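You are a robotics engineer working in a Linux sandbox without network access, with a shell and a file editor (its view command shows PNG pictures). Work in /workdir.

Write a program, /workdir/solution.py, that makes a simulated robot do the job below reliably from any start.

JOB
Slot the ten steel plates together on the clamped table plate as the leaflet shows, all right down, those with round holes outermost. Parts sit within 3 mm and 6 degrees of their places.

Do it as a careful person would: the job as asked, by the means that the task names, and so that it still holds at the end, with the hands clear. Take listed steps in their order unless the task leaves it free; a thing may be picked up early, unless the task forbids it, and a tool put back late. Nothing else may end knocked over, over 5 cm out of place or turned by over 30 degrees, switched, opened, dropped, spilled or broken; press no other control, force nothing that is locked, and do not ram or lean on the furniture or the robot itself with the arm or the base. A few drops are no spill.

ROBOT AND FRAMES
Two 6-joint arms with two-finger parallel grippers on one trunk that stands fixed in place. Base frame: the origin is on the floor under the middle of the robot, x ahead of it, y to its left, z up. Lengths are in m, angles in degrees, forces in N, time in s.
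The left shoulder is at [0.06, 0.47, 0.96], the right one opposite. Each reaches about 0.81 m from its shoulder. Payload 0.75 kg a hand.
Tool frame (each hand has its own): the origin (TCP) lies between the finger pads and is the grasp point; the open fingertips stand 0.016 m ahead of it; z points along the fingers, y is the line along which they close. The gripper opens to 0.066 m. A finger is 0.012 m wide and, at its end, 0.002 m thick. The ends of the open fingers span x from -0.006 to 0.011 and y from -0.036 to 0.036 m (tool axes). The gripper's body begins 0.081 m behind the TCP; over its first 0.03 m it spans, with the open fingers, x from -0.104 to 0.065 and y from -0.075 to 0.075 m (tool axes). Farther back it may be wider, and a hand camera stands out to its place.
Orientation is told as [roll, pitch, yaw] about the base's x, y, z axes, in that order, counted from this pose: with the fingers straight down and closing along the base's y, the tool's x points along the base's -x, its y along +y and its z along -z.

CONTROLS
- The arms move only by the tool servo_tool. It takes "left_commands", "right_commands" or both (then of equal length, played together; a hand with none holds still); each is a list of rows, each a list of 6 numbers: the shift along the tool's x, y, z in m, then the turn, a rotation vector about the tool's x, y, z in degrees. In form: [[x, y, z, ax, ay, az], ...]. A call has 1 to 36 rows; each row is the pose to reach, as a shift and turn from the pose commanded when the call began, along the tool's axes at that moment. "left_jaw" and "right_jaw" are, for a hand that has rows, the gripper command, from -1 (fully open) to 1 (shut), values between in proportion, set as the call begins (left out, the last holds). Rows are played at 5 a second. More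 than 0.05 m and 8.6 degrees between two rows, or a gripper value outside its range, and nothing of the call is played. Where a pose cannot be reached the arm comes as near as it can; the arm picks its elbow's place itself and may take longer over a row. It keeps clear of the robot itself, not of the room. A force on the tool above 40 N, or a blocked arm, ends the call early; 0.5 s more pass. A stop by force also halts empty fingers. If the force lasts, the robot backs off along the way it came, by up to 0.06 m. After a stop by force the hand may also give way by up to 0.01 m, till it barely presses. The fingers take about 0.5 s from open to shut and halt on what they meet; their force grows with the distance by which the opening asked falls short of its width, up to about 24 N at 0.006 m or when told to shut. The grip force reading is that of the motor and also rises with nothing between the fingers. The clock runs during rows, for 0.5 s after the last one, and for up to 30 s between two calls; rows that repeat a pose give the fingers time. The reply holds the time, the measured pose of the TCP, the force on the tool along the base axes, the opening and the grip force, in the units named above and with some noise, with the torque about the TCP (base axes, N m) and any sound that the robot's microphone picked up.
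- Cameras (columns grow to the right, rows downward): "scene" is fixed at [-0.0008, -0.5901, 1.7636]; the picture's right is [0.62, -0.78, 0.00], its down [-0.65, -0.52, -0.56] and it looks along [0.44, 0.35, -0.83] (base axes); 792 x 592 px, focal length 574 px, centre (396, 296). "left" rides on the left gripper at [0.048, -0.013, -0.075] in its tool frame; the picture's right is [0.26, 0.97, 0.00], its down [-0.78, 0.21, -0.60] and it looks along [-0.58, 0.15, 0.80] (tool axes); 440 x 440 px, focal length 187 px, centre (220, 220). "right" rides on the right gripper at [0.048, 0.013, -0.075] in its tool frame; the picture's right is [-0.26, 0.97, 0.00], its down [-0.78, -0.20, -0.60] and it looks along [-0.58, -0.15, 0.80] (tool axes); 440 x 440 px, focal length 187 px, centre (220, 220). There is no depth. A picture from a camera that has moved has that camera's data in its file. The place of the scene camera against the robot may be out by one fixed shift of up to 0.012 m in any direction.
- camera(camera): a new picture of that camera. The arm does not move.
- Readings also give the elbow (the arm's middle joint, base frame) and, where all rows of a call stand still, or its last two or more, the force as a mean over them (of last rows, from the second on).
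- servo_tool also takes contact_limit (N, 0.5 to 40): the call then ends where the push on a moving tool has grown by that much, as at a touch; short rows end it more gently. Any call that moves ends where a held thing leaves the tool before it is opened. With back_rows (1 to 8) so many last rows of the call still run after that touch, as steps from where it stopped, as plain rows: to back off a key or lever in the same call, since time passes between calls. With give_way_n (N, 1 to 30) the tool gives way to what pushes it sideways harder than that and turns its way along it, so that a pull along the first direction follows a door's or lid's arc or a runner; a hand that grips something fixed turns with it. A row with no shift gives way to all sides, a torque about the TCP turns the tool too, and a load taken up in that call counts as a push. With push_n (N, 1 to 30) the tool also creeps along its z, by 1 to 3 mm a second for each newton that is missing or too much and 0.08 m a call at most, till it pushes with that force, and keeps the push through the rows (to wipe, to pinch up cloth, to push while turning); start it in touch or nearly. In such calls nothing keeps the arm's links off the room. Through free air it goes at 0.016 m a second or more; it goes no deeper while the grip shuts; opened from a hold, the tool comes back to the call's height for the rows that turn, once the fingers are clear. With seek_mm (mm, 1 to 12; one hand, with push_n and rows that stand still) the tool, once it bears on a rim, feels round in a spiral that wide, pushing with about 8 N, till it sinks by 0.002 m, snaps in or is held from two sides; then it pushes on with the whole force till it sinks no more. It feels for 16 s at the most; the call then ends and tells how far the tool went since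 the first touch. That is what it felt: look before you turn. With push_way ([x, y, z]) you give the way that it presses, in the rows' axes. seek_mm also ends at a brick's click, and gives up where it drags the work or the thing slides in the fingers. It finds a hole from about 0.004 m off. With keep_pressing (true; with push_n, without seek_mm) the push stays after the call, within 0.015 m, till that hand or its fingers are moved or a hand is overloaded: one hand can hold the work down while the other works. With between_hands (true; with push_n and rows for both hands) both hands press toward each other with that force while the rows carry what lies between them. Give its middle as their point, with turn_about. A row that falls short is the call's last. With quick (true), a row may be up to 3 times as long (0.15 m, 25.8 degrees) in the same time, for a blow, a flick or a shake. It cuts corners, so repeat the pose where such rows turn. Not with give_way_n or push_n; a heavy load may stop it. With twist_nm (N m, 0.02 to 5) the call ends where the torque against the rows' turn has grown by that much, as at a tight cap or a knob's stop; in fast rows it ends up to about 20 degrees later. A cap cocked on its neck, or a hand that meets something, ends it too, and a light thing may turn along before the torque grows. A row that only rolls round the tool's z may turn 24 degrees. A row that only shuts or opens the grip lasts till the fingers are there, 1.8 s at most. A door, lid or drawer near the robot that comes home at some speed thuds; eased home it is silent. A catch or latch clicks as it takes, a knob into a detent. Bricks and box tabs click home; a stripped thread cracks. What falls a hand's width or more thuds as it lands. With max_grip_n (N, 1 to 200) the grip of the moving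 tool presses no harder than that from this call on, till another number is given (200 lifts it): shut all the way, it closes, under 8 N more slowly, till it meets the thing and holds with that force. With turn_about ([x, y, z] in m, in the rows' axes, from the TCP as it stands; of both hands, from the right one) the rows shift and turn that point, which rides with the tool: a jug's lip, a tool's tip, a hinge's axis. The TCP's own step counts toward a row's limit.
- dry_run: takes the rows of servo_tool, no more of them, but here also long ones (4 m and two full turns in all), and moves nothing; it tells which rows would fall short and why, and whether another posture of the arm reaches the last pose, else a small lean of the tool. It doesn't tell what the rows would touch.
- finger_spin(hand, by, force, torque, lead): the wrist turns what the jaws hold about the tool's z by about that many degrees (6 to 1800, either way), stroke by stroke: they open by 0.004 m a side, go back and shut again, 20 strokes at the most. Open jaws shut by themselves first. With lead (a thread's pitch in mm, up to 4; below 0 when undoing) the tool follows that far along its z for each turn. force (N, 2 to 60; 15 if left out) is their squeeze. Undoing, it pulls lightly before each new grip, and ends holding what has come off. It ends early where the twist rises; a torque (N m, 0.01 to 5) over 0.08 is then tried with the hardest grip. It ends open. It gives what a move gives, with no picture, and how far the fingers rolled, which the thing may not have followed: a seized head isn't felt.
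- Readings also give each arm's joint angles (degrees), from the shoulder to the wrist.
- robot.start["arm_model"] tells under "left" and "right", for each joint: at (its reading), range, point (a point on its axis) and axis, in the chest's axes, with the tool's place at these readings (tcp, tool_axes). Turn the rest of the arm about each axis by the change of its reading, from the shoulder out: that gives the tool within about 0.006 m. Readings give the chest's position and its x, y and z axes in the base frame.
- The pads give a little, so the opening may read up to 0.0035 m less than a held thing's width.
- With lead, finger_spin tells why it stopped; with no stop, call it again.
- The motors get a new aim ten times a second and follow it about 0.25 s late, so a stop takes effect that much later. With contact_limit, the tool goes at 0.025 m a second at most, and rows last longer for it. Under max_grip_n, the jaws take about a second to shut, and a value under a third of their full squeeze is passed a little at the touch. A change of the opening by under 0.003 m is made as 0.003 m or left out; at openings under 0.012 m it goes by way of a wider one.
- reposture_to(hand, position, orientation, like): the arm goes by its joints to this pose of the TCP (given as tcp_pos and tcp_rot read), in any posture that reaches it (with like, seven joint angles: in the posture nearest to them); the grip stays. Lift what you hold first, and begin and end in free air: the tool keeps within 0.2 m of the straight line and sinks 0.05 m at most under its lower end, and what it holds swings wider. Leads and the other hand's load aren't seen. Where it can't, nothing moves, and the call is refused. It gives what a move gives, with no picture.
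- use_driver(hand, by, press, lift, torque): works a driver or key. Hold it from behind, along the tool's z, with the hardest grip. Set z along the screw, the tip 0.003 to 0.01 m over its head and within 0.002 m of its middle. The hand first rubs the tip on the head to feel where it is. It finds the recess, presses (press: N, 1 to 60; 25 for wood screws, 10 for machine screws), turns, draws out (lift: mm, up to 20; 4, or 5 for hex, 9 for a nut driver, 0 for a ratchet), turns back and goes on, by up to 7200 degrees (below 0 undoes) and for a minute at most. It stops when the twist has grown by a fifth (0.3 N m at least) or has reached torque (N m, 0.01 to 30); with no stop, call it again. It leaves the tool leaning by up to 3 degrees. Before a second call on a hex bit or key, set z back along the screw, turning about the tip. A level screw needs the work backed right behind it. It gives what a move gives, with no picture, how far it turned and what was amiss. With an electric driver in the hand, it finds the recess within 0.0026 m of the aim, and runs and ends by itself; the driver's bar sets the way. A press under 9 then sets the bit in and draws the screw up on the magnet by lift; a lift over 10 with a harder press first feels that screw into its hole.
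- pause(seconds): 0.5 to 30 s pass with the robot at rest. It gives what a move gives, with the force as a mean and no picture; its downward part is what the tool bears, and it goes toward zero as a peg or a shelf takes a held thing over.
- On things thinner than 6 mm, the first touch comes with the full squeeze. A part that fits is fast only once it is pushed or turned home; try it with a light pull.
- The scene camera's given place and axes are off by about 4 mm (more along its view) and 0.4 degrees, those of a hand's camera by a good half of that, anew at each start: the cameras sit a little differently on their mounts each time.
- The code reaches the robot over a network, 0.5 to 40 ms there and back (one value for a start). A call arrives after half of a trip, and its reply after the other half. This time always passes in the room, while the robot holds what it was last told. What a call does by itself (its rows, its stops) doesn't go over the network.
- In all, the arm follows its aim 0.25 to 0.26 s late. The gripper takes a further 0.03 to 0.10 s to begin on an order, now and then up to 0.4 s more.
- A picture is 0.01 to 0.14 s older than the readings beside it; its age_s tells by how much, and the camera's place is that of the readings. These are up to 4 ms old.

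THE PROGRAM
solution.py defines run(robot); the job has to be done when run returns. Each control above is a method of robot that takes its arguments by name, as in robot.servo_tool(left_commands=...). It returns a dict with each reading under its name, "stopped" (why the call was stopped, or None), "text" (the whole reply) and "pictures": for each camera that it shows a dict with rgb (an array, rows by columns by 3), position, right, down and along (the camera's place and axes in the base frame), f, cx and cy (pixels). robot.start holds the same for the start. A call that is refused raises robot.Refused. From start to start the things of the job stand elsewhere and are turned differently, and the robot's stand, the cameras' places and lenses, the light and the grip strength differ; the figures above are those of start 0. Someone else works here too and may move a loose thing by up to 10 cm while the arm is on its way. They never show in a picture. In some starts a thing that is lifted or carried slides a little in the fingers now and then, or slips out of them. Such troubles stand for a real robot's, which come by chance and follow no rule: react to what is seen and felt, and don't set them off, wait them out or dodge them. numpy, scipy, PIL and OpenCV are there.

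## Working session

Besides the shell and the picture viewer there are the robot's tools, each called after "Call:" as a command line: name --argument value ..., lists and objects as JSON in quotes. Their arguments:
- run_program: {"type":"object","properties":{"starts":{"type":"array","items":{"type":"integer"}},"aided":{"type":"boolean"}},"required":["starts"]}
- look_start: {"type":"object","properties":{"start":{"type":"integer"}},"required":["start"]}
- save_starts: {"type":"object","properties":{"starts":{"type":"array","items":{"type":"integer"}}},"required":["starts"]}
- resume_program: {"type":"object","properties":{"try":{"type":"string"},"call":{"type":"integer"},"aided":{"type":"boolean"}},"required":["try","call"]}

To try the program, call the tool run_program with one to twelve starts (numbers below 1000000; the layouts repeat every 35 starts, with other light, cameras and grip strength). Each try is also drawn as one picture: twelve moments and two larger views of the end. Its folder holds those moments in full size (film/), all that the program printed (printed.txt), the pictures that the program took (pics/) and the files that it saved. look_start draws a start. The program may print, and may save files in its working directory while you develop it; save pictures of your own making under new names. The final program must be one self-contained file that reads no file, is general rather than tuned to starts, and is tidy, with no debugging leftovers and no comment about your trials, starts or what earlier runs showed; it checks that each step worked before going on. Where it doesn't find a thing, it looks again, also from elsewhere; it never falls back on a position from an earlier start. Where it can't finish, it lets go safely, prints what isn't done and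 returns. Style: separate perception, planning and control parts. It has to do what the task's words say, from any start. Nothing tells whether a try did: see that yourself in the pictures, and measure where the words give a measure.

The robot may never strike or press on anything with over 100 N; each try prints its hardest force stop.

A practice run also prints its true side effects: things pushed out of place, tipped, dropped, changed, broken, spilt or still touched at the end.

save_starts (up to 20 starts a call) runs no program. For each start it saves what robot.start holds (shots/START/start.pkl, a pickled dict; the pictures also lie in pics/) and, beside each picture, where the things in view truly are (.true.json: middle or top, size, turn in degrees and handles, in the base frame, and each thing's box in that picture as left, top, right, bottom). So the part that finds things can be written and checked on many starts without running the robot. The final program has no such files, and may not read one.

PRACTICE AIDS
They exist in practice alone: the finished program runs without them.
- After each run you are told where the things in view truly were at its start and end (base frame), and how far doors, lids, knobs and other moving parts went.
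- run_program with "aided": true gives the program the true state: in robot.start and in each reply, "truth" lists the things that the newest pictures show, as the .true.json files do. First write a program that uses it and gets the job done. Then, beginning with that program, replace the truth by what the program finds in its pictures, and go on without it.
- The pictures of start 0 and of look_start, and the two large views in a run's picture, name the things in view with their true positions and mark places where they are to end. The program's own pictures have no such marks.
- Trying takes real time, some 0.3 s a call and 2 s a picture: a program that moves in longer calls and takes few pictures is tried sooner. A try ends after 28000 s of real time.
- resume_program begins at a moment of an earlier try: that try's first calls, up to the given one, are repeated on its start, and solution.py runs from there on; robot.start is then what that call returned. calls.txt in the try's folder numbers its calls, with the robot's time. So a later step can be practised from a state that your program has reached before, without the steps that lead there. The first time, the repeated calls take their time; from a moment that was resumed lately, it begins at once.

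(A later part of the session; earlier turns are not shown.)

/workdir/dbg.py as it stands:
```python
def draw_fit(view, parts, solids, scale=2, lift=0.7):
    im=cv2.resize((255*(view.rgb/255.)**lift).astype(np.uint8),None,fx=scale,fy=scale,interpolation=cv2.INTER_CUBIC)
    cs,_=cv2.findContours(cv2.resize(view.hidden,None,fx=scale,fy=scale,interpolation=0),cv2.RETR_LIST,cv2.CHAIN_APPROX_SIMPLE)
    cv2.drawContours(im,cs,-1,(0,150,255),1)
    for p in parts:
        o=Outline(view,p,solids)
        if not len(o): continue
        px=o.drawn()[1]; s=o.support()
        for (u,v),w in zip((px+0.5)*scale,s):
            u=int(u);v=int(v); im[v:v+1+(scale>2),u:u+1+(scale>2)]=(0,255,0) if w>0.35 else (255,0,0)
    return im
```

```bash
cd /workdir && cat src/g_main.py; cat dbg_run.py; cat ed.py
```

```text
# ======================================================================================
# The job, step by step
# ======================================================================================
class Job:
    SHORT_GRIP, SHORT_LEANS = 0.046, (42, 37, 32, 26, 22)
    MID_GRIP, FAR_GRIP, END_GRIP, LONG_LEANS = 0.02, 0.03, 0.105, (32, 26, 38)
    MOST_TILT = 24

    def __init__(self, robot):
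        arms = [Arm(robot, 'left'), Arm(robot, 'right')]
        self.sight = Sight(robot, arms)
        self.hands = left, right = [Hand(arm, self.sight) for arm in arms]
        left.helper, right.helper = right, left
        self.done = self.sight.slotted

    def do(self):
        self.find_table()
        self.find_plates()
        for seat, length, holed in seats_in_order(self.sight.table.world):
            self.fill(seat, length, holed)
        self.check()

    # ---- finding things ---------------------------------------------------------------
    def find_table(self):
        sight = self.sight
        for hand in self.hands:
            hand.arm.swing(aside_pose(hand.arm))
        sight.find_table(sight.scene_view())
        self.rest()
        sight.update_hands()
        if not (sight.table or sight.find_table(sight.scene_view())
                or any(sight.find_table(sight.hand_view(hand.arm), 3) for hand in self.hands)):
            raise Trouble('the table plate is not found')

    def find_plates(self, may_lean=False):
        sight = self.sight
        sight.plates = [plate for plate in sight.plates if plate in self.done or plate.parked]
        survey = Survey(sight, may_lean)
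        for looks in [FIRST_LOOKS] + FURTHER_LOOKS:
            for hand in self.hands:
                for tool in survey_poses(hand.arm, sight.table.world, looks):
                    hand.arm.swing(tool)
                    survey.add_view(hand.arm)
                hand.rest()
            if survey.complete():
                return

    def overlook(self):
        for hand in self.hands:
            hand.overlook()
        self.sight.look([hand.arm for hand in self.hands])

    def next_plate(self, length, holed):
        """The plate of this kind that is waiting halfway, or else the one farthest out.

        The plain plates go in first, so when a holed one is due, all that are left have holes.
        """
        for looked in (False, True):
            loose = [plate for plate in self.sight.plates
                     if plate not in self.done and plate.length == length and (holed or not plate.holed)]
            if loose:
                plate = max(loose, key=lambda plate: (plate.parked, plate.holed, np.linalg.norm(plate.world[:2, 3])))
                plate.set_holed(holed)
                return plate
            if not looked:
                self.find_plates(may_lean=True)
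        raise Trouble('the next plate is not found standing')

    def nearest_hand(self, place):
        return min(self.hands, key=lambda hand: np.linalg.norm(hand.arm.kinematics.shoulder - place[:3, 3]))

    # ---- trying again -----------------------------------------------------------------
    def rest(self):
        for hand in self.hands:
            hand.rest()

    @staticmethod
    def persist(hand, step, *arguments):
        """Do a step with a held plate, again if it fails with the plate still in the hand."""
        for tries_left in (2, 1, 0):
            try:
                return step(*arguments)
            except Trouble as trouble:
                if not (tries_left and hand.holding):
                    raise
                print('Once more, since', trouble)

    def clear_hands(self):
        """Let go of everything, where it can stand, and draw both hands back."""
        for hand in self.hands:
            with suppress(Trouble):
                if hand.holding:
                    hand.put_back()
                elif hand.plate:
                    hand.let_go()
        for hand in sorted(self.hands, key=lambda hand: not hand.watching):
            with suppress(Trouble):
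                hand.retreat()

    def fill(self, seat, length, holed):
        for tries_left in (3, 2, 1, 0):
            plate = self.next_plate(length, holed)
            plate.face(seat)
            try:
                return self.place_long(plate, seat) if length == LONG else self.place_short(plate, seat)
            except Trouble as trouble:
                if not tries_left:
                    raise
                print('Looking again, since', trouble)
                self.take_stock(plate, seat)
                if plate in self.done:
                    return
                self.find_plates(may_lean=True)

    def take_stock(self, plate, seat):
        """After a failed step, see whether the plate has got into its seat, and set right what leans."""
        self.clear_hands()
        self.overlook()
        plate.parked = plate.parked and self.hands[0].see_parked(plate)
        if plate not in self.done and not plate.parked:
            if self.sight.finds_in(plate, seat):
                self.done.append(plate)
            else:
                self.sight.plates.remove(plate)
        with suppress(Trouble):
            self.straighten(self.hands[0])
        self.clear_hands()

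    # ---- long plates ------------------------------------------------------------------
    def place_long(self, plate, seat):
        """Stand the plate tilted on the table plate, draw its tabs into their slots and push it upright."""
        hand = self.nearest_hand(plate.world)
        way = way_to(hand.arm, seat)
        lean = choose_lean(hand.arm, plate.world, way * self.MID_GRIP, self.LONG_LEANS)
        far = not hand.arm.reaches(perched(seat, self.MOST_TILT, 0, 0.016) @ grip_pose(way * self.MID_GRIP, lean))
        offset = way * (self.FAR_GRIP if far else self.MID_GRIP)
        spot = seat @ shift(far * way * (TABLE_SIZE[1] / 2 - TAB_AT - TAB_WIDTH / 2 - 0.003))
        hand.take(plate, grip_pose(offset, lean))
        self.persist(hand, hand.carry, spot, hand.PERCH)
        self.persist(hand, hand.show, seat)
        self.persist(hand, hand.set_down, spot, *((0.006, STRETCHED) if far else (0.0005, BENT)))
        plate.seat = seat
        if far:
            hand.see_held()
            hand.shift_grip(offset, way * self.END_GRIP, lean)
            offset = way * self.END_GRIP
            self.persist(hand, hand.slide_home, seat)
        for tries_left in (2, 1, 0):
            self.persist(hand, hand.drag_in, seat)
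            hand.let_go()
            hand.stand_up(plate, offset, lean)
            if plate.down:
                break
            if not tries_left:
                raise Trouble('a long plate does not sink into its slots')
            hand.close_on(plate)
            hand.see_held()
        self.done.append(plate)
        hand.withdraw(plate)
        self.straighten(hand)
        hand.leave(seat)

    def straighten(self, hand):
        """Set upright any long plate that leans in its slots, where it would bar the short ones."""
        for _ in range(5):
            self.sight.look(hand.eyes)
            for plate in self.sight.unbraced:
                self.sight.examine(plate)
            plate = next((plate for plate in self.sight.unbraced if abs(tilt_of(plate.world)) > 3.5), None)
            if not plate:
                return
            offset, lean = way_to(hand.arm, plate.seat) * np.array([self.END_GRIP, self.LONG_LEANS[0]])
            hand.reach_for(plate, grip_pose(offset, lean, -0.002))
            hand.arm.set_jaw(FORK)
            hand.stand_up(plate, offset, lean)
            hand.withdraw(plate)

    # ---- short plates -----------------------------------------------------------------
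    def short_grip(self, hand, place):
        offset = way_to(hand.arm, place) * self.SHORT_GRIP
        return offset, choose_lean(hand.arm, place, offset, self.SHORT_LEANS)

    def place_short(self, plate, seat):
        """Slot the plate in. If its seat is on the other hand's side, it is left halfway for that hand."""
        hand, fetcher = self.nearest_hand(seat), self.nearest_hand(plate.world)
        if fetcher is not hand and not plate.parked:
            station = self.sight.table.world @ shift(z=HEIGHT / 2)
            hand.rest()
            fetcher.take(plate, grip_pose(*self.short_grip(fetcher, plate.world)))
            self.persist(fetcher, fetcher.carry, station, 0, WELL_BENT)
            self.persist(fetcher, fetcher.show, station)
            self.persist(fetcher, fetcher.park, station)
            fetcher.leave(station)
        hand.helper.rest()
        hand.take(plate, grip_pose(*self.short_grip(hand, plate.world)))
        self.persist(hand, hand.carry, seat)
        self.persist(hand, hand.show, seat)
        self.persist(hand, hand.slot_in, seat)
        hand.let_go()
        plate.seat, plate.parked = seat, False
        self.done.append(plate)
        self.settle(hand, plate)
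        hand.leave(seat)

    def settle(self, hand, plate):
        """See that a short plate has dropped right down, and push it if it has not."""
        for tries_left in (2, 1, 0):
            plate.local = plate.seat
            hand.withdraw(plate)
            hand.see_standing(plate, (1, 1, 6), (0.7, 1, 0.5))
            if plate.down:
                plate.local = plate.seat
                return
            if tries_left:
                hand.push_down(plate, *self.short_grip(hand, plate.seat))

    # ---- the end ----------------------------------------------------------------------
    def check(self):
        """Look the finished grid over from both sides, and push down what stands proud."""
        sight = self.sight
        for _ in range(3):
            self.overlook()
            self.rest()
            for plate in self.done:
                if plate.length == SHORT:
                    sight.examine(plate)
            proud = [plate for plate in self.done if not plate.down]
            for plate in proud:
                hand = self.nearest_hand(plate.seat)
                hand.push_down(plate, *self.short_grip(hand, plate.seat))
                plate.local = plate.seat
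                hand.withdraw(plate)
                hand.leave(plate.seat)
                hand.rest()
            if not proud:
                return

    def report(self):
        missing = len(LONG_SEATS) + len(SHORT_SEATS) - len(self.done)
        proud = sum(not plate.down for plate in self.done)
        if missing or proud:
            print('Not done: %d plates are not slotted in, and %d are not right down.' % (missing, proud))
        else:
            print('All ten plates are slotted in and right down.')


def run(robot):
    job = Job(robot)
    try:
        job.do()
    except Trouble as trouble:
        print('Giving up, since', trouble)
        job.clear_hands()
    job.report()

import pickle,time
np.set_printoptions(suppress=True,linewidth=200,precision=2)
LOG=open('log.txt','w')
def say(*a):
    import builtins; builtins.print(*a,file=LOG,flush=True)
def print(*a):
    import builtins; say('PRINT',*a); builtins.print(*a)
def fmt(d): return np.round(d*np.r_[[1000]*3,[1/DEG]*3],1)
def wdiff(a,b): return np.r_[b[:3,3]-a[:3,3],Rotation.from_matrix(b[:3,:3]@a[:3,:3].T).as_rotvec()]
COUNT=[0]; SEAT=[]; DATA=[]; REC=[]
_look=Sight.look
def look(s,arms,plate=None,*a,**kw):
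    t0=time.time(); r=_look(s,arms,plate,*a,**kw); n=COUNT[0]; COUNT[0]+=1
    txt='#%d c%d '%(n,len(REC[0].calls))+('DROPPED VIEW ' if len(s.views)<len(arms) else '')
    for v in s.views:
        h=v.frame.parent; a=[a for a in arms if s.hands[a] is h][0]
        txt+=' %s surprise %s sup %.2f'%(a.hand[0],fmt(wdiff(h.expected,h.local)),support([v],[p for p in s.parts if p is not plate],s.parts))
        cv2.imwrite('f%03d_%s.jpg'%(n,a.hand),draw_fit(v,s.parts,s.parts)[...,::-1],[1,92])
    if plate and s.views:
        txt+='\n      plate moved %s sup %s'%(fmt(difference(plate.expected,plate.local)),np.array([support([v],[plate],s.parts) for v in s.views]))
        if SEAT: txt+=' off %s'%fmt(difference(SEAT[0],plate.world))+(' tabs %s'%(tab_edges(plate.world,SEAT[0])[:,1:]*1000).round(1).tolist() if plate.length==LONG else '')
        try:
            W=pose((0.58,0.005,0.754))@inverse(s.table.world)@plate.world; c=apply(W,(0,0,0.022 if plate.length==LONG else 0.025))
            t=min([t for t in TRUTH if 'centre' in t and ('long' if plate.length==LONG else 'short') in t['name']],key=lambda t:np.linalg.norm(c-t['centre']))
            txt+=' ERR %s yaw %.1f tilt %.1f/%s'%(((c-t['centre'])*1000).round(1),(np.arctan2(W[1,0],W[0,0])/DEG-t['yaw']+90)%180-90,np.arccos(W[2,2])/DEG,t['tilt'])
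        except Exception: pass
    say(txt); return r
Sight.look=look
_move=Arm.move
def move(a,*T,**kw):
    _move(a,*T,**kw); say('   go',a.hand[0],fmt(wdiff(T[-1],a.tool)),'q',np.degrees(a.angles).round(0),'F',a.reply[a.hand+'_wrist_force'],'w',a.width)
Arm.move=move
_track=Arm.track
def track(a,path,loads,braced,**kw):
    q0=a.angles; way=_track(a,path,loads,braced,**kw); q=a.angles
    DATA.append(dict(hand=a.hand,q0=q0,q=q,goal=path[-1],cmd=a.kinematics.solve(a.command,q)[0],way=way,loads=loads,path=path,braced=braced,bias=a.lag_bias.copy(),F=a.reply[a.hand+'_wrist_force']))
    return way
Arm.track=track
def traced(cls,name):
    f=getattr(cls,name)
    def g(*a,**k):
        if name in('place_long','place_short'): SEAT[:]=[a[2]]; say('=== plate',a[1].world[:3,3],'to',a[2][:3,3],'call',len(REC[0].calls))
        else: say('>',name,'c%d'%len(REC[0].calls))
        if name in('park','slot_in'): SEAT[:]=[a[1]]
        return f(*a,**k)
    setattr(cls,name,g)
for n in 'reach_for close_on carry let_go withdraw set_down drag_in shift_grip slide_home creep stand_up slot_in park pass_level align push_down put_back retreat'.split(): traced(Hand,n)
for n in 'place_long place_short straighten find_plates check take_stock'.split(): traced(Job,n)
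_complete=Survey.complete
def complete(v):
    r=_complete(v); say('SURVEY',r,'table',fmt(difference(pose((0.58,0.005,0.754)),v.sight.table.world)))
    for p in v.found:
        h=p.holed; W=pose((0.58,0.005,0.754))@inverse(v.sight.table.world)@p.world
        say('   ',p.length,h,(W[:3,3]*1000).round(1),'yaw %.1f holes %.2f'%(np.arctan2(W[1,0],W[0,0])/DEG,v.holes(p)),np.array([support([w],[p],v.sight.parts) for w in v.views])); p.set_holed(h)
    return r
Survey.complete=complete
_examine=Sight.examine
def examine(s,p):
    _examine(s,p); d=difference(p.seat,p.local)
    if np.abs(d).max()>1e-6: say('   FAULT',p.seat[:3,3],fmt(d))
Sight.examine=examine
_nudge=Arm.nudge
def nudge(a,T):
    _nudge(a,T); say('     nudge',fmt(wdiff(T,a.tool)),'F',a.reply[a.hand+'_wrist_force'])
Arm.nudge=nudge
TRUTH=[]
class Recorder:
    def __init__(s,robot): s.robot=robot; s.start=robot.start; s.Refused=robot.Refused; s.calls=[]
    def __getattr__(s,name):
        f=getattr(s.robot,name)
        def g(**kw):
            r=f(**kw); keep={k:v for k,v in r.items() if k not in('pictures','text','truth')}
            if name=='camera': keep['pictures']={k:dict(p,rgb=cv2.imencode('.png',np.ascontiguousarray(p['rgb']))[1]) for k,p in r['pictures'].items()}
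            s.calls.append((name,kw,keep))
            if r.get('truth'): TRUTH[:]=r['truth'] if isinstance(r['truth'],list) else r['truth'].get('things',[])
            if r.get('stopped'): say('   STOPPED call',len(s.calls),r['text'][:400])
            return r
        return g
_run=run
def run(robot):
    robot=Recorder(robot); REC.append(robot); t0=time.time()
    try: _run(robot)
    except Exception as e:
        import traceback; say(traceback.format_exc()); print(repr(e))
    say('real time %.0f'%(time.time()-t0))
    pickle.dump(GL,open('glances.pkl','wb'))
    for k in range(0,len(robot.calls),200): pickle.dump((robot.start,robot.calls[k:k+200]),open('replay%d.pkl'%(k//200),'wb'))
    pickle.dump(DATA,open('data.pkl','wb'))
_glance=Sight.glance
def glance(s,arm,plate,*a):
    b=plate.local; _glance(s,arm,plate,*a); n=COUNT[0]; COUNT[0]+=1; pad=pose(apply(inverse(b),PAD))
    say('#%d c%d GLANCE %s sup %.2f'%(n,len(REC[0].calls),fmt(difference(b@pad,plate.local@pad)),support(s.views,[plate],s.parts)))
    cv2.imwrite('f%03d_%s.jpg'%(n,arm.hand),draw_fit(s.views[0],[plate],s.parts)[...,::-1],[1,92])
    GL.append(dict(call=len(REC[0].calls),hand=arm.hand,before=b,after=plate.local,length=plate.length,holed=plate.holed,camera=s.cameras[arm].local,n=len(a),picture=REC[0].calls[-1][2]['pictures'][arm.hand],width=arm.width))
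Sight.glance=glance; GL=[]
def sub(path, *pairs):
    s = open(path).read()
    for a, b in pairs:
        assert s.count(a) == 1, (path, s.count(a), a)
        s = s.replace(a, b)
    open(path, 'w').write(s)
```

```bash
cd /workdir && ls runs | tail -8 && grep -n "PRINT\|STOPPED\|=== plate\|SURVEY" runs/028_start25/log.txt | cut -c1-260; echo; grep -n "PRINT\|STOPPED\|=== plate\|SURVEY" runs/028_start23/log.txt | cut -c1-260
```

```text
026_start17
027_start17
028_start15
028_start17
028_start19
028_start20
028_start23
028_start25
10:SURVEY True table [  3.6   7.3 -28.9   0.    0.    0. ]
21:=== plate [0.66 0.32 0.72] to [0.61 0.01 0.73] call 23
77:=== plate [0.51 0.32 0.72] to [0.56 0.01 0.73] call 71
149:=== plate [0.61 0.32 0.72] to [0.66 0.01 0.73] call 132
225:=== plate [0.56 0.32 0.72] to [0.51 0.01 0.73] call 196
280:=== plate [ 0.58 -0.41  0.72] to [ 0.58 -0.06  0.73] call 242
333:=== plate [ 0.58 -0.32  0.72] to [0.58 0.09 0.73] call 289
381:   STOPPED call 330 time_s: 577.6
393:PRINT Looking again, since the left arm was stopped: stopped in row 8 (left hand): the held thing left the tool; the commanded pose is now the measured one
415:SURVEY False table [  3.6   7.3 -28.9   0.    0.    0. ]
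427:SURVEY True table [  3.6   7.3 -28.9   0.    0.    0. ]
433:=== plate [ 0.75 -0.23  0.72] to [0.58 0.09 0.73] call 374
437:PRINT Looking again, since the plate is not where it was
456:SURVEY False table [  3.6   7.3 -28.9   0.    0.    0. ]
468:SURVEY False table [  3.6   7.3 -28.9   0.    0.    0. ]
482:SURVEY True table [  3.6   7.3 -28.9   0.    0.    0. ]
488:=== plate [ 0.58 -0.22  0.72] to [0.58 0.09 0.73] call 436
500:   STOPPED call 445 time_s: 1021.0
512:PRINT Looking again, since the right arm was stopped: stopped in row 7 (right hand): the held thing left the tool; the commanded pose is now the measured one
532:SURVEY True table [  3.6   7.3 -28.9   0.    0.    0. ]
538:=== plate [ 0.64 -0.47  0.71] to [0.58 0.09 0.73] call 473
539:PRINT Giving up, since the right hand has no good grip on a plate
542:PRINT Not done: 5 plates are not slotted in, and 0 are not right down.

9:SURVEY False table [ 2.3  5.3 -1.4  0.   0.   0.1]
25:SURVEY False table [ 2.3  5.3 -1.4  0.   0.   0.1]
43:SURVEY True table [ 2.3  5.3 -1.4  0.   0.   0.1]
54:=== plate [0.66 0.32 0.75] to [0.61 0.01 0.75] call 53
110:=== plate [0.5  0.32 0.75] to [0.56 0.01 0.75] call 101
163:=== plate [0.61 0.32 0.75] to [0.66 0.01 0.75] call 145
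250:=== plate [0.56 0.32 0.75] to [0.51 0.01 0.75] call 219
296:   STOPPED call 256 time_s: 818.2
308:PRINT Looking again, since the left arm was stopped: stopped in row 6 (left hand): the held thing left the tool; the commanded pose is now the measured one
327:SURVEY True table [ 2.3  5.3 -1.4  0.   0.   0.1]
335:=== plate [0.51 0.01 0.75] to [0.51 0.01 0.75] call 286
354:   STOPPED call 301 time_s: 937.9
366:PRINT Once more, since the left arm was stopped: stopped in row 7 (left hand): the arm was blocked; the commanded pose is now the measured one
407:PRINT Looking again, since the left arm does not reach that far
417:=== plate [ 0.58 -0.41  0.75] to [ 0.58 -0.06  0.75] call 347
475:=== plate [ 0.58 -0.32  0.75] to [0.58 0.09 0.75] call 397
562:=== plate [ 0.58 -0.23  0.75] to [0.58 0.04 0.75] call 472
661:=== plate [ 0.58 -0.18  0.75] to [ 0.58 -0.01  0.75] call 561
715:=== plate [ 0.58 -0.36  0.75] to [ 0.58 -0.11  0.75] call 609
777:=== plate [ 0.58 -0.27  0.75] to [0.58 0.14 0.75] call 662
876:PRINT All ten plates are slotted in and right down.
```

```bash
cd /workdir && sed -n 365,542p runs/028_start25/log.txt | cut -c1-230
```

```text
> withdraw c314
   go r [-0.2  1.2 -3.6 -0.2  0.3  0. ] q [  50.   55.   48.  -24.   50. -113.] F [-1.8, -2.1, -5.1] w 0.0168
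#76 c317  r surprise [ 0.4 -0.5  0.5  0.1 -0.1  0.1] sup 0.70 l surprise [-0.1  0.3 -0.  -0.2 -0.  -0.1] sup 0.66
      plate moved [-0.2 -0.4 -0.5 -0.  -0.1  0.7] sup [0.76 0.65] off [-0.2  1.  -0.5 -0.  -0.1  0.7] ERR [-0.2 -0.  -0.5] yaw -0.3 tilt 0.1/0
   go r [ 0.2 -1.3  0.7  0.1 -0.   0.1] q [  50.   52.   43.  -22.   57. -117.] F [-1.7, -2.0, -6.2] w 0.0168
> reach_for c321
   go l [-2.5 -1.3 -0.9 -0.1  0.2  0.1] q [  51.   52.   51.  -32.   51. -103.] F [-8.6, 11.3, 1.0] w 0.0202
#77 c324  l surprise [ 7.7 -6.  12.9  1.4 -0.  -0.7] sup 0.63
      plate moved [ 0.   0.5  0.1  0.2 -0.  -0. ] sup [0.73] off [-0.2  1.5 -0.4  0.1 -0.1  0.7] ERR [-0.2  0.4 -0.4] yaw -0.3 tilt 0.2/0
   go l [-1.1 -1.4 -0.2  0.1  0.2  0.3] q [  51.   56.   50.  -35.   53. -102.] F [-8.4, 13.0, 1.3] w 0.0202
#78 c326  l surprise [ 1.3 -0.8  0.9  0.   0.4 -0.1] sup 0.66
      plate moved [-0.1  0.   0.3  0.2  0.1  0. ] sup [0.74] off [-0.3  1.5 -0.1  0.3 -0.   0.7] ERR [-0.3  0.4 -0.1] yaw -0.3 tilt 0.3/0
   go l [ 0.4 -1.   0.   0.2  0.4 -0.2] q [  51.   58.   50.  -36.   52. -101.] F [0.1, -2.2, 2.6] w 0.0202
> close_on c327
#79 c329 GLANCE [-0.   0.3  0.   0.4 -0.   0.1] sup 0.76
> carry c329
   STOPPED call 330 time_s: 577.6
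left_tcp_pos: [0.5407, 0.016, 0.8627]
left_tcp_rot: [6.6, 37.2, -168.2]
left_wrist_force: [-7.5, 10.1, -0.3]
left_mean force: [-0.39, 1.39, -3.8]
left_moment: [-0.09, -0.17, -0.13]
left_width: 0.0
left_gripper_force: 24.3
left_joint angles: [51.8, 57.2, 0.0, 42.6, -34.2, 59.9, -106.5]
left_elbow: [0.236, 0.246, 1.0721]
right_tcp_pos: [0.3997, -0.3032, 1.0116]
right_tcp_rot: [-0.2, 2.
PRINT Looking again, since the left arm was stopped: stopped in row 8 (left hand): the held thing left the tool; the commanded pose is now the measured one
> take_stock c330
> let_go c330
> retreat c331
   go l [ 2.8 -2.6 22.4 -1.9 -1.4 -0.2] q [  52.   55.   39.  -33.   63. -109.] F [-0.8, 0.7, -5.4] w 0.013
> retreat c334
#80 c338  l surprise [ 1.9  2.8  1.3 -0.2 -0.7 -0.3] sup 0.48 r surprise [ 1.6  1.2  0.9  1.1 -0.4  0.6] sup 0.52
#81 c340  l surprise [ 0.   0.4 -0.2 -0.1 -0.  -0. ] sup 0.53 r surprise [ 0.7  0.5 -0.1  0.2 -0.2  0. ] sup 0.56
      plate moved [-0.   0.1  6.7  0.   0.5  0.3] sup [0.28 0.27] off [ 3.2  0.7 48.6  0.4 -0.1  1.6] ERR [ 3.2  0.5 48.6] yaw -0.4 tilt 0.5/0
   FAULT [0.58 0.09 0.73] [0. 0. 4. 0. 0. 0.]
> straighten c340
#82 c342  l surprise [ 0.2  0.9  0.1 -0.3  0.1 -0.1] sup 0.52 r surprise [ 0.1 -0.2  0.2  0.1  0.1  0. ] sup 0.55
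> retreat c342
> retreat c343
> find_plates c344
#83 c346  l surprise [-1.5  4.7 -1.7 -0.9 -0.7  0.9] sup 0.61
#84 c348  l surprise [-2.4 -1.4 -0.5 -0.  -0.7 -0.7] sup 0.57
#85 c350  l surprise [-0.1  0.4 -0.4  0.5  0.   0.1] sup 0.50
#86 c352  l surprise [ 0.  -0.2  0.3  0.1 -0.1  0.3] sup 0.73
#87 c355  r surprise [-0.3 -0.8 -0.9 -0.1 -0.3 -0.2] sup 0.56
#88 c357  r surprise [ 0.2  0.2  0.7  0.  -0.1 -0.3] sup 0.50
#89 c359  r surprise [-0.7  0.5 -0.4 -0.2 -0.1  0. ] sup 0.57
SURVEY False table [  3.6   7.3 -28.9   0.    0.    0. ]
    0.17 True [ 579.6 -369.4  748.7] yaw -0.1 holes 0.48 [0.   0.   0.   0.   0.59 0.67 0.56]
    0.17 True [ 579.5 -277.3  748.7] yaw -0.1 holes 0.55 [0.   0.   0.   0.   0.64 0.62 0.67]
    0.17 False [ 579.8 -185.2  749.1] yaw -0.0 holes 0.15 [0.51 0.   0.   0.   0.59 0.42 0.67]
    0.17 False [ 579.6 -231.4  749. ] yaw 179.9 holes 0.04 [0.   0.   0.   0.   0.72 0.48 0.58]
    0.17 False [ 578.9 -472.2  740.1] yaw 179.8 holes 0.16 [0.   0.   0.   0.   0.31 0.8  0.33]
#90 c362  l surprise [-0.9  3.4 -0.6  0.5 -0.4  0.6] sup 0.59
#91 c364  l surprise [-0.5  0.6 -0.8 -0.1  0.2  0.2] sup 0.42
#92 c366 DROPPED VIEW 
#93 c369  r surprise [-0.4  1.1  0.2  0.6 -0.3  0.4] sup 0.61
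#94 c371  r surprise [ 0.2 -2.5 -0.3  1.1 -1.   0. ] sup 0.50
#95 c373  r surprise [ 0.3  1.1 -0.5  0.3  0.5  0.1] sup 0.69
SURVEY True table [  3.6   7.3 -28.9   0.    0.    0. ]
    0.17 True [ 579.2 -368.9  749.1] yaw -0.2 holes 0.55 [0.   0.   0.   0.   0.59 0.67 0.59 0.   0.54 0.71 0.76 0.62]
    0.17 True [ 579.1 -277.   749.2] yaw -0.1 holes 0.57 [0.   0.   0.   0.   0.64 0.63 0.67 0.   0.29 0.68 0.56 0.7 ]
    0.17 False [ 579.4 -231.2  749. ] yaw 179.9 holes 0.02 [0.   0.   0.   0.   0.73 0.48 0.59 0.   0.08 0.59 0.41 0.59]
    0.17 False [ 579.6 -185.1  748.8] yaw -0.1 holes 0.21 [0.48 0.   0.   0.   0.58 0.43 0.67 0.   0.37 0.59 0.54 0.66]
    0.17 False [ 745.1 -240.   752.3] yaw 95.4 holes 0.21 [0.   0.   0.   0.   0.37 0.32 0.39 0.   0.26 0.28 0.24 0.48]
=== plate [ 0.75 -0.23  0.72] to [0.58 0.09 0.73] call 374
> reach_for c374
   go r [ 0.9 -2.1 -2.  -0.2  0.3 -0. ] q [ 4. 68. 35. 51. 56. 55.] F [-18.8, -0.8, 3.0] w 0.0198
#96 c377 DROPPED VIEW 
PRINT Looking again, since the plate is not where it was
> take_stock c377
> retreat c377
> retreat c377
   go r [-0.7 -0.6 -2.1 -0.2 -0.  -0. ] q [ 4. 62. 33. 47. 61. 62.] F [4.8, 0.1, -4.1] w 0.0198
#97 c384  l surprise [ 0.5  0.8  0.4  0.   0.  -0.1] sup 0.51 r surprise [-0.8 -0.4 -0.4  0.   0.   0.1] sup 0.59
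   FAULT [0.58 0.09 0.73] [0. 0. 4. 0. 0. 0.]
> straighten c384
#98 c386  l surprise [ 0.1  0.4  0.1 -0.1  0.1 -0. ] sup 0.52 r surprise [ 1.3  0.7 -0.3  0.2 -0.1  0. ] sup 0.58
> retreat c386
> retreat c387
> find_plates c388
#99 c390  l surprise [-0.2  1.5 -0.9 -0.4 -0.2  0.2] sup 0.63
#100 c392  l surprise [-1.1 -0.6 -0.1 -0.  -0.5 -0.3] sup 0.57
#101 c394  l surprise [-0.1  0.2 -0.2  0.2  0.1  0. ] sup 0.56
#102 c396  l surprise [-0.1 -0.1  0.3  0.1  0.   0.1] sup 0.71
#103 c399  r surprise [-0.3  0.1 -0.6 -0.  -0.1 -0.2] sup 0.62
#104 c401 DROPPED VIEW 
#105 c403 DROPPED VIEW 
SURVEY False table [  3.6   7.3 -28.9   0.    0.    0. ]
    0.17 False [580.2   5.1 778.4] yaw 1.8 holes 0.12 [0.6  0.42 0.   0.   0.45]
    0.17 False [531.1 -91.5 777.1] yaw -0.1 holes 0.05 [0.14 0.   0.   0.   0.57]
    0.17 False [ 541.3 -230.2  778.3] yaw -0.4 holes 0.00 [0.  0.  0.  0.  0.7]
    0.17 False [ 566.1 -271.2  773.4] yaw -0.0 holes 0.00 [0.   0.   0.   0.   0.57]
    0.17 False [ 515.7 -373.1  774.5] yaw -180.0 holes 0.09 [0.   0.   0.   0.   0.39]
#106 c406  l surprise [-0.2  1.8 -0.3 -0.1 -0.1  0. ] sup 0.63
#107 c408  l surprise [-0.3  0.2 -0.2 -0.   0.2  0.1] sup 0.50
#108 c410 DROPPED VIEW 
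#109 c413  r surprise [ 0.2  9.  -0.9  0.1 -0.   0. ] sup 0.35
#110 c415  r surprise [-1.  11.1  9.9 -1.1  1.5 -0.4] sup 0.49
#111 c417  r surprise [-1.4 -1.   0.2  0.5 -0.   0.2] sup 0.41
SURVEY False table [  3.6   7.3 -28.9   0.    0.    0. ]
    0.17 True [ 578.5 -367.5  749.6] yaw 179.8 holes 0.57 [0.   0.   0.   0.   0.56 0.   0.62 0.69 0.74 0.58]
    0.17 True [ 577.9 -275.8  751.1] yaw -0.1 holes 0.52 [0.   0.   0.   0.   0.62 0.   0.03 0.64 0.54 0.68]
    0.17 False [579.9   5.2 778.3] yaw 1.8 holes 0.12 [0.6  0.43 0.   0.   0.41 0.46 0.45 0.05 0.18 0.  ]
    0.17 False [ 732.6 -196.1  758.5] yaw 96.0 holes 0.20 [0.   0.   0.15 0.   0.33 0.   0.22 0.28 0.27 0.52]
    0.17 False [582.9 -88.  777.2] yaw -0.4 holes 0.09 [0.14 0.   0.   0.   0.47 0.   0.29 0.41 0.11 0.  ]
#112 c420  l surprise [ 1.   1.4 -1.2 -0.7 -0.6 -0.5] sup 0.62
#113 c422  l surprise [-0.9  2.2 -0.7  0.7  0.1  0.2] sup 0.64
#114 c424 DROPPED VIEW 
#115 c426  l surprise [-0.6 -0.5  0.1  0.4  0.1  0. ] sup 0.68
#116 c429  r surprise [-0.   1.2  0.9  1.   0.6  0.5] sup 0.65
#117 c431  r surprise [ 1.   1.5 -0.5  0.6 -0.4  0.1] sup 0.69
#118 c433  r surprise [-0.4 -0.1  1.  -1.1 -0.5 -0.1] sup 0.70
#119 c435  r surprise [ 0.4 -1.9  0.6  0.  -0.3 -0.2] sup 0.70
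SURVEY True table [  3.6   7.3 -28.9   0.    0.    0. ]
    0.17 True [ 579.2 -368.8  749. ] yaw 179.8 holes 0.56 [0.   0.   0.   0.   0.6  0.   0.62 0.7  0.74 0.6  0.   0.   0.   0.48 0.59 0.73 0.72]
    0.17 True [ 579.3 -277.1  748.8] yaw -0.1 holes 0.55 [0.   0.   0.   0.   0.61 0.   0.08 0.66 0.53 0.68 0.   0.   0.   0.44 0.8  0.69 0.68]
    0.17 False [ 579.5 -231.   748.7] yaw 179.9 holes 0.05 [0.   0.   0.   0.   0.7  0.   0.28 0.6  0.43 0.59 0.   0.   0.   0.44 0.54 0.57 0.63]
    0.17 False [ 579.7 -185.   748.4] yaw -0.1 holes 0.10 [0.47 0.   0.   0.   0.61 0.   0.21 0.6  0.57 0.66 0.31 0.   0.   0.51 0.62 0.35 0.65]
    0.17 False [580.1   5.2 778.4] yaw 1.8 holes 0.12 [0.61 0.4  0.   0.   0.43 0.42 0.45 0.28 0.38 0.   0.41 0.   0.   0.53 0.   0.   0.  ]
=== plate [ 0.58 -0.22  0.72] to [0.58 0.09 0.73] call 436
> reach_for c436
   go r [-1.   0.1  3.1  0.2 -0.3 -0.2] q [ 35.  30. 101. -54.  27. -99.] F [2.5, 2.2, 3.6] w 0.0201
#120 c439  r surprise [-1.  -0.9 -1.2 -0.3  0.2 -0.4] sup 0.68
      plate moved [-0.1 -0.1  0.3 -0.2  0.  -0. ] sup [0.67] off [  -0.6 -311.2   -5.    -0.     0.    -0.1] ERR [-0.6 -0.1  1. ] yaw -0.1 tilt 0.0/0
   go r [-0.8 -0.4 -1.6 -0.  -0.1 -0.1] q [ 35.  33. 101. -59.  26. -94.] F [-5.9, -3.6, 4.1] w 0.0201
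#121 c441  r surprise [-0.7 -0.5 -0.4  0.   0.2 -0.1] sup 0.69
      plate moved [ 0.2 -0.1  0.5  0.  -0.  -0. ] sup [0.74] off [  -0.4 -311.2   -4.5    0.    -0.    -0.1] ERR [-0.4 -0.2  1.5] yaw -0.1 tilt 0.0/0
   go r [-0.8 -1.5  0.4  0.   0.1 -0.2] q [ 34.  36. 101. -64.  24. -89.] F [-5.6, -4.0, 4.1] w 0.0201
> close_on c442
#122 c444 GLANCE [-0.  -0.   0.   0.1 -0.   0.3] sup 0.66
> carry c444
   STOPPED call 445 time_s: 1021.0
left_tcp_pos: [0.3976, 0.2959, 1.017]
left_tcp_rot: [-7.2, 2.7, -23.2]
left_wrist_force: [-2.0, 0.0, -1.1]
left_mean force: [0.68, -0.18, -4.33]
left_moment: [-0.03, -0.18, -0.01]
left_width: 0.0659
left_gripper_force: 0.1
left_joint angles: [23.5, 6.0, 0.0, 91.2, 7.2, 85.6, -0.4]
left_elbow: [0.143, 0.4341, 1.2521]
right_tcp_pos: [0.5389, -0.2305, 0.8289]
right_tcp_rot: [0.0, 38.4,
PRINT Looking again, since the right arm was stopped: stopped in row 7 (right hand): the held thing left the tool; the commanded pose is now the measured one
> take_stock c445
> let_go c445
> retreat c446
> retreat c446
   go r [ 0.8  0.5  7.8  0.6 -1.1 -0. ] q [  35.   23.   99.  -44.   33. -111.] F [-0.6, -1.4, -6.1] w 0.013
#123 c453  l surprise [ 0.4  0.7  0.2 -0.1  0.1 -0.1] sup 0.61 r surprise [-0.6 -0.3 -0.4  0.1 -0.   0. ] sup 0.61
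   FAULT [0.58 0.09 0.73] [ 0.   0.   6.  -0.   4.6  0. ]
> straighten c453
#124 c455  l surprise [ 0.3  0.4  0.1 -0.1  0.1 -0. ] sup 0.60 r surprise [ 0.9  0.7 -0.5  0.2 -0.2  0. ] sup 0.63
> retreat c455
> retreat c456
> find_plates c457
#125 c459  l surprise [-0.   1.  -0.2 -0.3 -0.   0.2] sup 0.63
#126 c461  l surprise [-0.7 -0.5  0.2 -0.  -0.3 -0.2] sup 0.57
#127 c463  l surprise [-0.2  0.2 -0.   0.   0.1  0.1] sup 0.55
#128 c465  l surprise [-0.1 -0.2  0.2  0.1  0.   0.1] sup 0.71
#129 c468  r surprise [-0.5 -0.4 -0.6  0.   0.1 -0. ] sup 0.59
#130 c470  r surprise [-0.5  0.  -0.2  0.  -0.2 -0.2] sup 0.42
#131 c472  r surprise [-0.   0.8  0.3 -0.2  0.1 -0.1] sup 0.64
SURVEY True table [  3.6   7.3 -28.9   0.    0.    0. ]
    0.17 True [ 579.7 -369.2  748.8] yaw -0.1 holes 0.50 [0.   0.   0.   0.   0.59 0.68 0.58]
    0.17 True [ 579.4 -277.2  748.7] yaw -0.1 holes 0.56 [0.   0.   0.   0.   0.61 0.61 0.68]
    0.17 False [ 579.8 -185.2  749.4] yaw 0.0 holes 0.20 [0.48 0.   0.   0.   0.58 0.41 0.69]
    0.17 False [ 577.6 -231.4  748.6] yaw -179.6 holes 0.02 [0.   0.   0.   0.   0.67 0.45 0.59]
    0.17 False [ 637.1 -472.7  739.3] yaw -0.1 holes 0.10 [0.   0.   0.   0.   0.24 0.8  0.33]
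=== plate [ 0.64 -0.47  0.71] to [0.58 0.09 0.73] call 473
PRINT Giving up, since the right hand has no good grip on a plate
> retreat c473
> retreat c473
PRINT Not done: 5 plates are not slotted in, and 0 are not right down.
```

```bash
cd /workdir && sed -n 280,416p runs/028_start23/log.txt | cut -c1-200
```

```text
     nudge [-0.4  0.2 -1.  -0.  -0.1  0. ] F [4.1, -3.5, -2.9]
   go l [-1.6  1.  -2.6  0.4 -0.   0.2] q [42. 44. 81. 33. 21. 99.] F [-0.7, 0.8, 0.5] w 0.0038
> drag_in c245
> creep c245
     nudge [-0.8  0.9  0.6  0.4  1.3  0.1] F [5.9, -3.6, -1.2]
     nudge [-0.7  1.1  0.3  0.3  1.2  0.2] F [5.7, -1.6, 1.3]
     nudge [-0.5  1.1  0.5  0.1  1.2  0.4] F [7.0, -2.0, 6.9]
> creep c248
   go l [ 1.   1.4  0.7 -0.2  0.4  0.3] q [42. 44. 82. 36. 20. 97.] F [1.5, 2.8, 9.5] w 0.0038
#67 c251  l surprise [ 0.1 -1.1 -0.  -0.3  0.3 -0.4] sup 0.53 r surprise [-1.  -0.  -0.3  0.  -0.2  0.1] sup 0.66
      plate moved [-0.   0.5 -0.8  0.4 -0.3  0. ] sup [0.48 0.72] off [ -0.1   1.1   2.5 -19.5   0.1   0. ] tabs [[0.9, -3.8], [0.9, -3.9]] ERR [-0.4 -1.   0.2] yaw -0.0 tilt 19.5/19
> let_go c251
> stand_up c252
   go l [-2.2  1.6 -0.8  1.2  1.9  0.2] q [ 46.  44.  82. -14.  14. 141.] F [1.7, -0.6, 0.9] w 0.0142
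#68 c255  l surprise [ 2.6  1.4 -0.9  0.6 -0.3  1.1] sup 0.54 r surprise [-0.2 -0.2 -0.2  0.  -0.1  0. ] sup 0.65
      plate moved [-0.8 -0.3  0.2 10.4  0.1  0.1] sup [0.57 0.75] off [-0.8  0.4  0.4  3.4  0.1  0.1] tabs [[2.7, -5.3], [2.9, -5.5]] ERR [-0.1 -0.8  0.4] yaw 0.1 tilt 3.4/3
   STOPPED call 256 time_s: 818.2
left_tcp_pos: [0.4968, 0.027, 0.8024]
left_tcp_rot: [-32.2, 25.1, 77.4]
left_wrist_force: [-5.3, 5.1, 5.0]
left_moment: [-0.19, 0.29, 0.09]
left_width: 0.0094
left_gripper_force: 21.8
left_joint angles: [45.1, 44.3, 0.0, 82.1, 4.1, 13.7, 126.2]
left_elbow: [0.238, 0.291, 1.1329]
right_tcp_pos: [0.4147, -0.0514, 0.9173]
right_tcp_rot: [2.9, -41.1, 21.6]
right_wrist_force: [-0.4, 0.0, 
PRINT Looking again, since the left arm was stopped: stopped in row 6 (left hand): the held thing left the tool; the commanded pose is now the measured one
> take_stock c256
> retreat c256
> retreat c257
   go l [-0.7 -2.1 13.5 -0.6 -1.4 -1.1] q [ 45.  34.  80.   2.  25. 127.] F [-0.6, 0.3, -5.7] w 0.0134
#69 c264  l surprise [ 2.1  1.  -1.1 -0.  -0.2 -0.4] sup 0.45 r surprise [-2.9  1.6  0.8  1.6  0.2  1.9] sup 0.58
> straighten c264
#70 c266  l surprise [ 0.9  0.2  0.8 -0.   0.4  0. ] sup 0.52 r surprise [ 0.2  0.7  0.3  0.2 -0.   0.2] sup 0.66
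> retreat c266
> retreat c267
> find_plates c268
#71 c270  l surprise [ 0.5  0.1 -0.2  0.1  0.  -0. ] sup 0.56
#72 c272  l surprise [ 0.6  0.8 -0.6 -0.1 -0.5 -0. ] sup 0.52
#73 c274  l surprise [-0.   0.1  0.2 -0.2  0.1  0.2] sup 0.49
#74 c276  l surprise [-0.3 -1.1  0.   0.3 -0.2 -0.3] sup 0.59
#75 c279  r surprise [-1.1  0.9 -0.4  0.6  0.7  0.7] sup 0.71
#76 c281  r surprise [ 1.5  0.1 -1.9 -0.2 -0.4 -0.4] sup 0.57
#77 c283  r surprise [-0.2  2.9 -1.1 -0.3 -0.2 -0.1] sup 0.50
#78 c285  r surprise [ 0.4 -0.2 -0.2 -0.   0.1 -0.1] sup 0.55
SURVEY True table [ 2.3  5.3 -1.4  0.   0.   0.1]
    0.27 True [504.7   4.4 754.1] yaw 89.9 holes 0.25 [0.56 0.52 0.49 0.   0.72 0.72 0.61 0.  ]
    0.17 True [ 579.9 -277.5  748.1] yaw -0.1 holes 0.55 [0.   0.   0.   0.   0.59 0.62 0.62 0.66]
    0.17 False [ 579.8 -323.5  748.2] yaw -0.1 holes 0.12 [0.   0.   0.   0.   0.49 0.57 0.57 0.53]
    0.17 False [ 580.  -185.2  748.6] yaw -0.1 holes 0.07 [0.38 0.   0.   0.   0.53 0.59 0.46 0.65]
    0.17 True [ 579.8 -369.6  748.2] yaw 180.0 holes 0.58 [0.   0.   0.   0.   0.59 0.63 0.66 0.62]
    0.17 False [ 579.8 -415.8  748.5] yaw 180.0 holes 0.14 [0.   0.   0.   0.   0.41 0.53 0.62 0.39]
    0.17 False [ 579.3 -235.3  750.2] yaw -0.4 holes 0.09 [0.   0.   0.   0.   0.45 0.57 0.39 0.49]
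=== plate [0.51 0.01 0.75] to [0.51 0.01 0.75] call 286
> reach_for c286
   go l [-1.1  0.9 -1.4  0.3  0.   0.3] q [ 37.  51.  58.  31.  54. 113.] F [3.0, -2.1, 2.4] w 0.0198
#79 c289  l surprise [0.9 0.9 1.7 0.3 0.  0.1] sup 0.57
      plate moved [-0.1  0.1  0.2 -0.4  0.   0.2] sup [0.52] off [-0.7  0.4  0.3  0.   0.   0.2] tabs [[2.3, -5.7], [2.6, -5.7]] ERR [-0.4 -0.7  0.3] yaw 0.2 tilt 0.0/0
   go l [-0.8  0.5 -1.9  0.1  0.1 -0.1] q [ 37.  52.  59.  33.  51. 110.] F [-0.1, 0.8, 3.2] w 0.0198
   FAULT [0.66 0.01 0.75] [ 0.   0.   0.   6.5 -0.  -0. ]
#80 c291  l surprise [ 0.1 -0.1  0.4  0.   0.2 -0. ] sup 0.54
      plate moved [-0.  -0.2  0.2 -0.2 -0.1 -0.2] sup [0.51] off [-0.7  0.3  0.5 -0.1 -0.1 -0. ] tabs [[2.3, -5.6], [2.3, -5.4]] ERR [-0.3 -0.7  0.5] yaw -0.0 tilt 0.2/0
   go l [-2.1  0.5 -4.2  0.3  0.8 -0.1] q [ 37.  55.  59.  34.  49. 109.] F [-4.1, 3.9, 3.3] w 0.0198
     nudge [-1.1  0.7 -4.2  0.3  0.5 -0.1] F [-0.7, 2.7, 2.2]
     nudge [-1.   1.1 -4.4  0.4  0.4 -0.1] F [-10.1, 6.3, 1.8]
     nudge [-2.2  1.3 -4.5  0.6  0.7 -0.2] F [-10.3, 7.3, 0.3]
     nudge [-0.   0.6 -0.4  0.5  0.7 -0.3] F [-12.3, 8.0, 0.5]
> close_on c296
#81 c298 GLANCE [ 0.  -0.   0.  -0.   0.   0.3] sup 0.52
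> carry c298
   go l [ -3.5   3.8 -24.6   1.3   1.3   0.5] q [ 37.  54.  57.  32.  53. 112.] F [11.9, -8.5, -15.0] w 0.0038
#82 c300 GLANCE [ 1.1 -0.1  0.2 -0.1  3.1 -0. ] sup 0.48
   STOPPED call 301 time_s: 937.9
left_tcp_pos: [0.5009, 0.0318, 0.8345]
left_tcp_rot: [3.6, 29.6, 92.2]
left_wrist_force: [1.5, -0.5, -0.9]
left_mean force: [18.77, -14.63, -18.79]
left_moment: [0.13, 0.23, -0.09]
left_width: 0.0038
left_gripper_force: 21.8
left_joint angles: [37.0, 53.0, 0.0, 53.4, 29.1, 60.1, 116.5]
left_elbow: [0.28, 0.3039, 1.093]
right_tcp_pos: [0.4021, -0.3016, 0.9863]
right_tcp_rot: [-0.4, 0.
PRINT Once more, since the left arm was stopped: stopped in row 7 (left hand): the arm was blocked; the commanded pose is now the measured one
> carry c301
   go l [ 3.1 -2.2 11.  -1.  -1.4  0.1] q [ 37.  50.  51.  28.  63. 118.] F [0.1, 0.1, -9.5] w 0.0038
   go l [ 3.  -1.6 15.8 -1.2 -1.6  0.2] q [ 37.  48.  50.  28.  66. 120.] F [-2.7, 1.7, -9.4] w 0.0038
   go l [ 2.6 -1.6 11.7 -1.1 -1.6  0.2] q [ 41.  38.  73.  25.  37. 111.] F [13.7, -10.9, -6.1] w 0.0038
#83 c307  l surprise [ 0.  -0.4 -0.7 -0.  -0.1  0. ] sup 0.52 r surprise [ 0.2 -0.1 -0.4 -0.1  0.1 -0.2] sup 0.67
      plate moved [-1.7 -0.1  0.4  0.   3.   0.1] sup [0.5  0.59] off [ -4.4  -3.9  97.3 -15.7   4.   -0.2] tabs [[-2.9, 94.4], [-4.3, 87.6]] ERR [-0.1  0.1  0.4] yaw 0.2 tilt 16.2/16
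> set_down c307
   go l [ 6.5 -4.4 16.6 -1.5 -1.7  0.6] q [ 42.  44.  72.  23.  33. 113.] F [-8.2, 8.1, -1.1] w 0.0038
#84 c310  l surprise [-0.1 -0.  -0.6  0.  -0.1  0. ] sup 0.54 r surprise [-0.2  0.4 -0.1 -0.  -0.1  0. ] sup 0.65
      plate moved [-0.3 -0.   0.1  0.1  0.3 -0. ] sup [0.55 0.78] off [ -5.7  -8.6  39.4 -15.8   1.6   0.5] tabs [[-8.6, 34.6], [-8.0, 31.7]] ERR [-0.4 -0.1  0.6] yaw 0.3 tilt 15.9/16
   go l [ 2.2 -0.9  0.4 -0.6 -0.4  0.6] q [ 43.  44.  78.  21.  24. 113.] F [7.9, -7.4, -6.1] w 0.0038
> creep c311
     nudge [ 2.3 -0.4  0.2 -0.2 -1.1  0.2] F [0.6, -0.9, -7.2]
     nudge [ 1.1 -0.5  0.2 -0.4 -0.6  0. ] F [-1.1, -0.5, -6.6]
     nudge [ 0.9 -0.4 -0.  -0.3 -0.4 -0. ] F [-2.6, 1.8, -6.3]
     nudge [-0.   0.3 -0.2  0.1 -0.  -0.2] F [-4.1, 3.5, -7.6]
   go l [ 1.8 -1.8  1.9 -0.4 -0.3  0.2] q [ 44.  44.  80.  20.  21. 112.] F [5.3, -4.2, -3.3] w 0.0038
> drag_in c316
> creep c316
     nudge [ 0.5 -1.8 -0.4 -0.4 -1.1  0.2] F [0.2, -1.3, -3.5]
     nudge [ 1.1  1.4 -1.6 -0.1 -0.5  0.4] F [-6.9, 6.0, -4.5]
     nudge [ 1.8  0.7  0.6 -0.2 -0.1  0.3] F [3.9, -3.3, -3.5]
     nudge [ 1.6  0.4  0.1 -0.4 -0.3  0.3] F [0.5, 0.1, -4.4]
     nudge [ 0.3  0.3 -1.1  0.1 -0.2  0.2] F [-5.2, 3.9, -5.0]
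     nudge [ 0.3  0.2  0.2  0.3 -0.   0.3] F [-5.3, 4.2, -4.1]
     nudge [0.3 0.2 0.2 0.3 0.  0.3] F [-6.0, 5.0, -3.2]
     nudge [-0.8 -1.   0.4 -0.1  0.3 -0.3] F [1.6, -0.9, -3.7]
> creep c324
     nudge [ 1.3  0.3  0.2 -0.4 -0.4  0.2] F [-6.0, 3.6, -3.3]
     nudge [ 1.5  0.4 -0.1 -0.4 -0.2  0.4] F [-4.7, 4.2, -5.3]
     nudge [ 1.4 -0.5  0.9  0.1 -0.2  0.3] F [-5.8, 5.7, -4.2]
     nudge [ 0.9 -0.7 -0.1  0.1 -0.7  0.3] F [-5.9, 5.1, -3.9]
     nudge [ 0.5  0.5  0.5  0.  -0.   0. ] F [-7.3, 5.6, -4.4]
   go l [ 1.6  0.3  1.4 -0.3 -0.1  0.4] q [ 44.  44.  81.  20.  19. 113.] F [6.7, -4.6, 1.0] w 0.0038
#85 c332  l surprise [ 0.2 -0.1 -1.1  0.1  0.1  0. ] sup 0.54 r surprise [-0.2  0.  -0.9 -0.1 -0.2 -0. ] sup 0.64
      plate moved [ 0.1  0.8 -0.9  0.6 -0.1 -0.4] sup [0.48 0.71] off [  0.2   0.8   2.2 -21.1  -0.1   0.1] tabs [[0.4, -4.1], [0.6, -4.1]] ERR [ 0.3 -0.8 -0.3] yaw 0.1 tilt 21.1/21
#86 c334  l surprise [ 0.   0.1 -0.1 -0.  -0.  -0. ] sup 0.56 r surprise [-0.2  0.1 -0.7 -0.  -0.2 -0. ] sup 0.65
      plate moved [-0.1  0.7 -1.   0.5  0.  -0.4] sup [0.49 0.71] off [  0.1   0.7   2.1 -21.2   0.1   0. ] tabs [[0.4, -4.2], [0.4, -4.4]] ERR [ 0.3 -0.9 -0.4] yaw 0.0 tilt 21.2/21
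> let_go c334
> stand_up c335
PRINT Looking again, since the left arm does not reach that far
> take_stock c335
> retreat c335
> retreat c336
   go l [ 0.8 -0.7  6.4 -0.8 -0.9  0. ] q [ 44.  34.  78.  13.  30. 120.] F [-0.8, 0.2, -6.2] w 0.013
#87 c343  l surprise [-0.5 -0.6  0.2  0.1 -0.   0.2] sup 0.44 r surprise [-1.1 -0.7 -0.5 -0.1 -0.2 -0. ] sup 0.57
> straighten c343
#88 c345  l surprise [ 0.2 -1.1 -1.3  0.2 -0.2  0.1] sup 0.52 r surprise [ 0.8  0.5  0.   0.1 -0.  -0. ] sup 0.66
> retreat c345
> retreat c346
```

```bash
cd /workdir && cat an15.py; cat off.py | head -60; cat t15.py
```

```text
import pickle,glob,sys,numpy as np
np.set_printoptions(suppress=True,linewidth=200,precision=2)
for d in sorted(glob.glob(sys.argv[1])):
    D=pickle.load(open(d+'/data.pkl','rb')); print(d)
    for k,e in enumerate(D):
        if len(e['braced'])==2 and abs(np.degrees(e['q'][1])-67)<2:
            p=D[k-1]; f=lambda a:np.degrees(a)
            print('  since prev',f(e['q0']-p['q'])[1:3],'dcmd',f(e['cmd']-p['cmd'])[1:3],'lag',f(e['q']-e['cmd'])[1:3],'miss',f(e['q']-e['goal']),'step',f(e['goal']-e['q0']),'bias',f(e['bias'][:,2]))
import pickle,sys
src=''.join(open('src/%s.py'%n).read() for n in 'a_head b_track c_arm d_sight e_plan f_job g_main'.split())
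exec(src)
np.set_printoptions(suppress=True,linewidth=200,precision=2)
class Fake:
    def __init__(s,n): s.start=pickle.load(open('shots/%d/start.pkl'%n,'rb'))
exec(open('dbg.py').read())
TRUE=[((x,0.31,0.748),90,LONG,h) for x,h in zip((0.502,0.554,0.606,0.658),(0,1,1,0))]+[((0.58,-0.185-0.046*k,0.748),0,SHORT,int(k in (2,4))) for k in range(6)]
class Replay:
    def __init__(s,d): s.start,s.calls=pickle.load(open(d+'/replay.pkl','rb')); s.k=0
    def camera(s,camera):
        p=dict(s.calls[s.k][2]['pictures'][camera]); p['rgb']=cv2.imdecode(p['rgb'],1); return dict(pictures={camera:p})
# replay a recorded run through the current program, for as long as the kinds of call agree (smoke test)
import sys,pickle,cv2,os,runpy,glob,numpy as np
d=os.path.abspath(sys.argv[1]); limit=int(sys.argv[2])
def kind(n,kw):
    rows=kw.get('left_commands',kw.get('right_commands',[])); jaw=kw.get('left_jaw',kw.get('right_jaw'))
    return n,kw.get('camera'),kw.get('hand'),len(rows)==2,jaw and round(jaw,2),'left_commands' in kw
class R:
    class Refused(Exception): pass
    def __init__(s):
        s.calls=[]; s.k=0; s.pics={}
        for f in sorted(glob.glob(d+'/replay*.pkl')): s.start,c=pickle.load(open(f,'rb')); s.calls+=c
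    def __getattr__(s,name):
        def f(**kw):
            if s.k>=min(limit,len(s.calls)): raise SystemExit('limit')
            K=kind(name,kw); j=s.k
            while kind(*s.calls[j][:2])!=K and (kind(*s.calls[j][:2])[3] or K[4]==1): j+=1
            if kind(*s.calls[j][:2])!=K: return s.pics[kw['camera']] if name=='camera' else s.last
            s.k=j+1; r=dict(s.calls[j][2])
            if name=='camera': r['pictures']={k:dict(p,rgb=cv2.imdecode(p['rgb'],1)) for k,p in r['pictures'].items()}; s.pics[kw['camera']]=r
            else: s.last=r
            return r
        return f
os.makedirs('/tmp/sm',exist_ok=True); os.chdir('/tmp/sm'); runpy.run_path('/workdir/solution.py')['run'](R())
```

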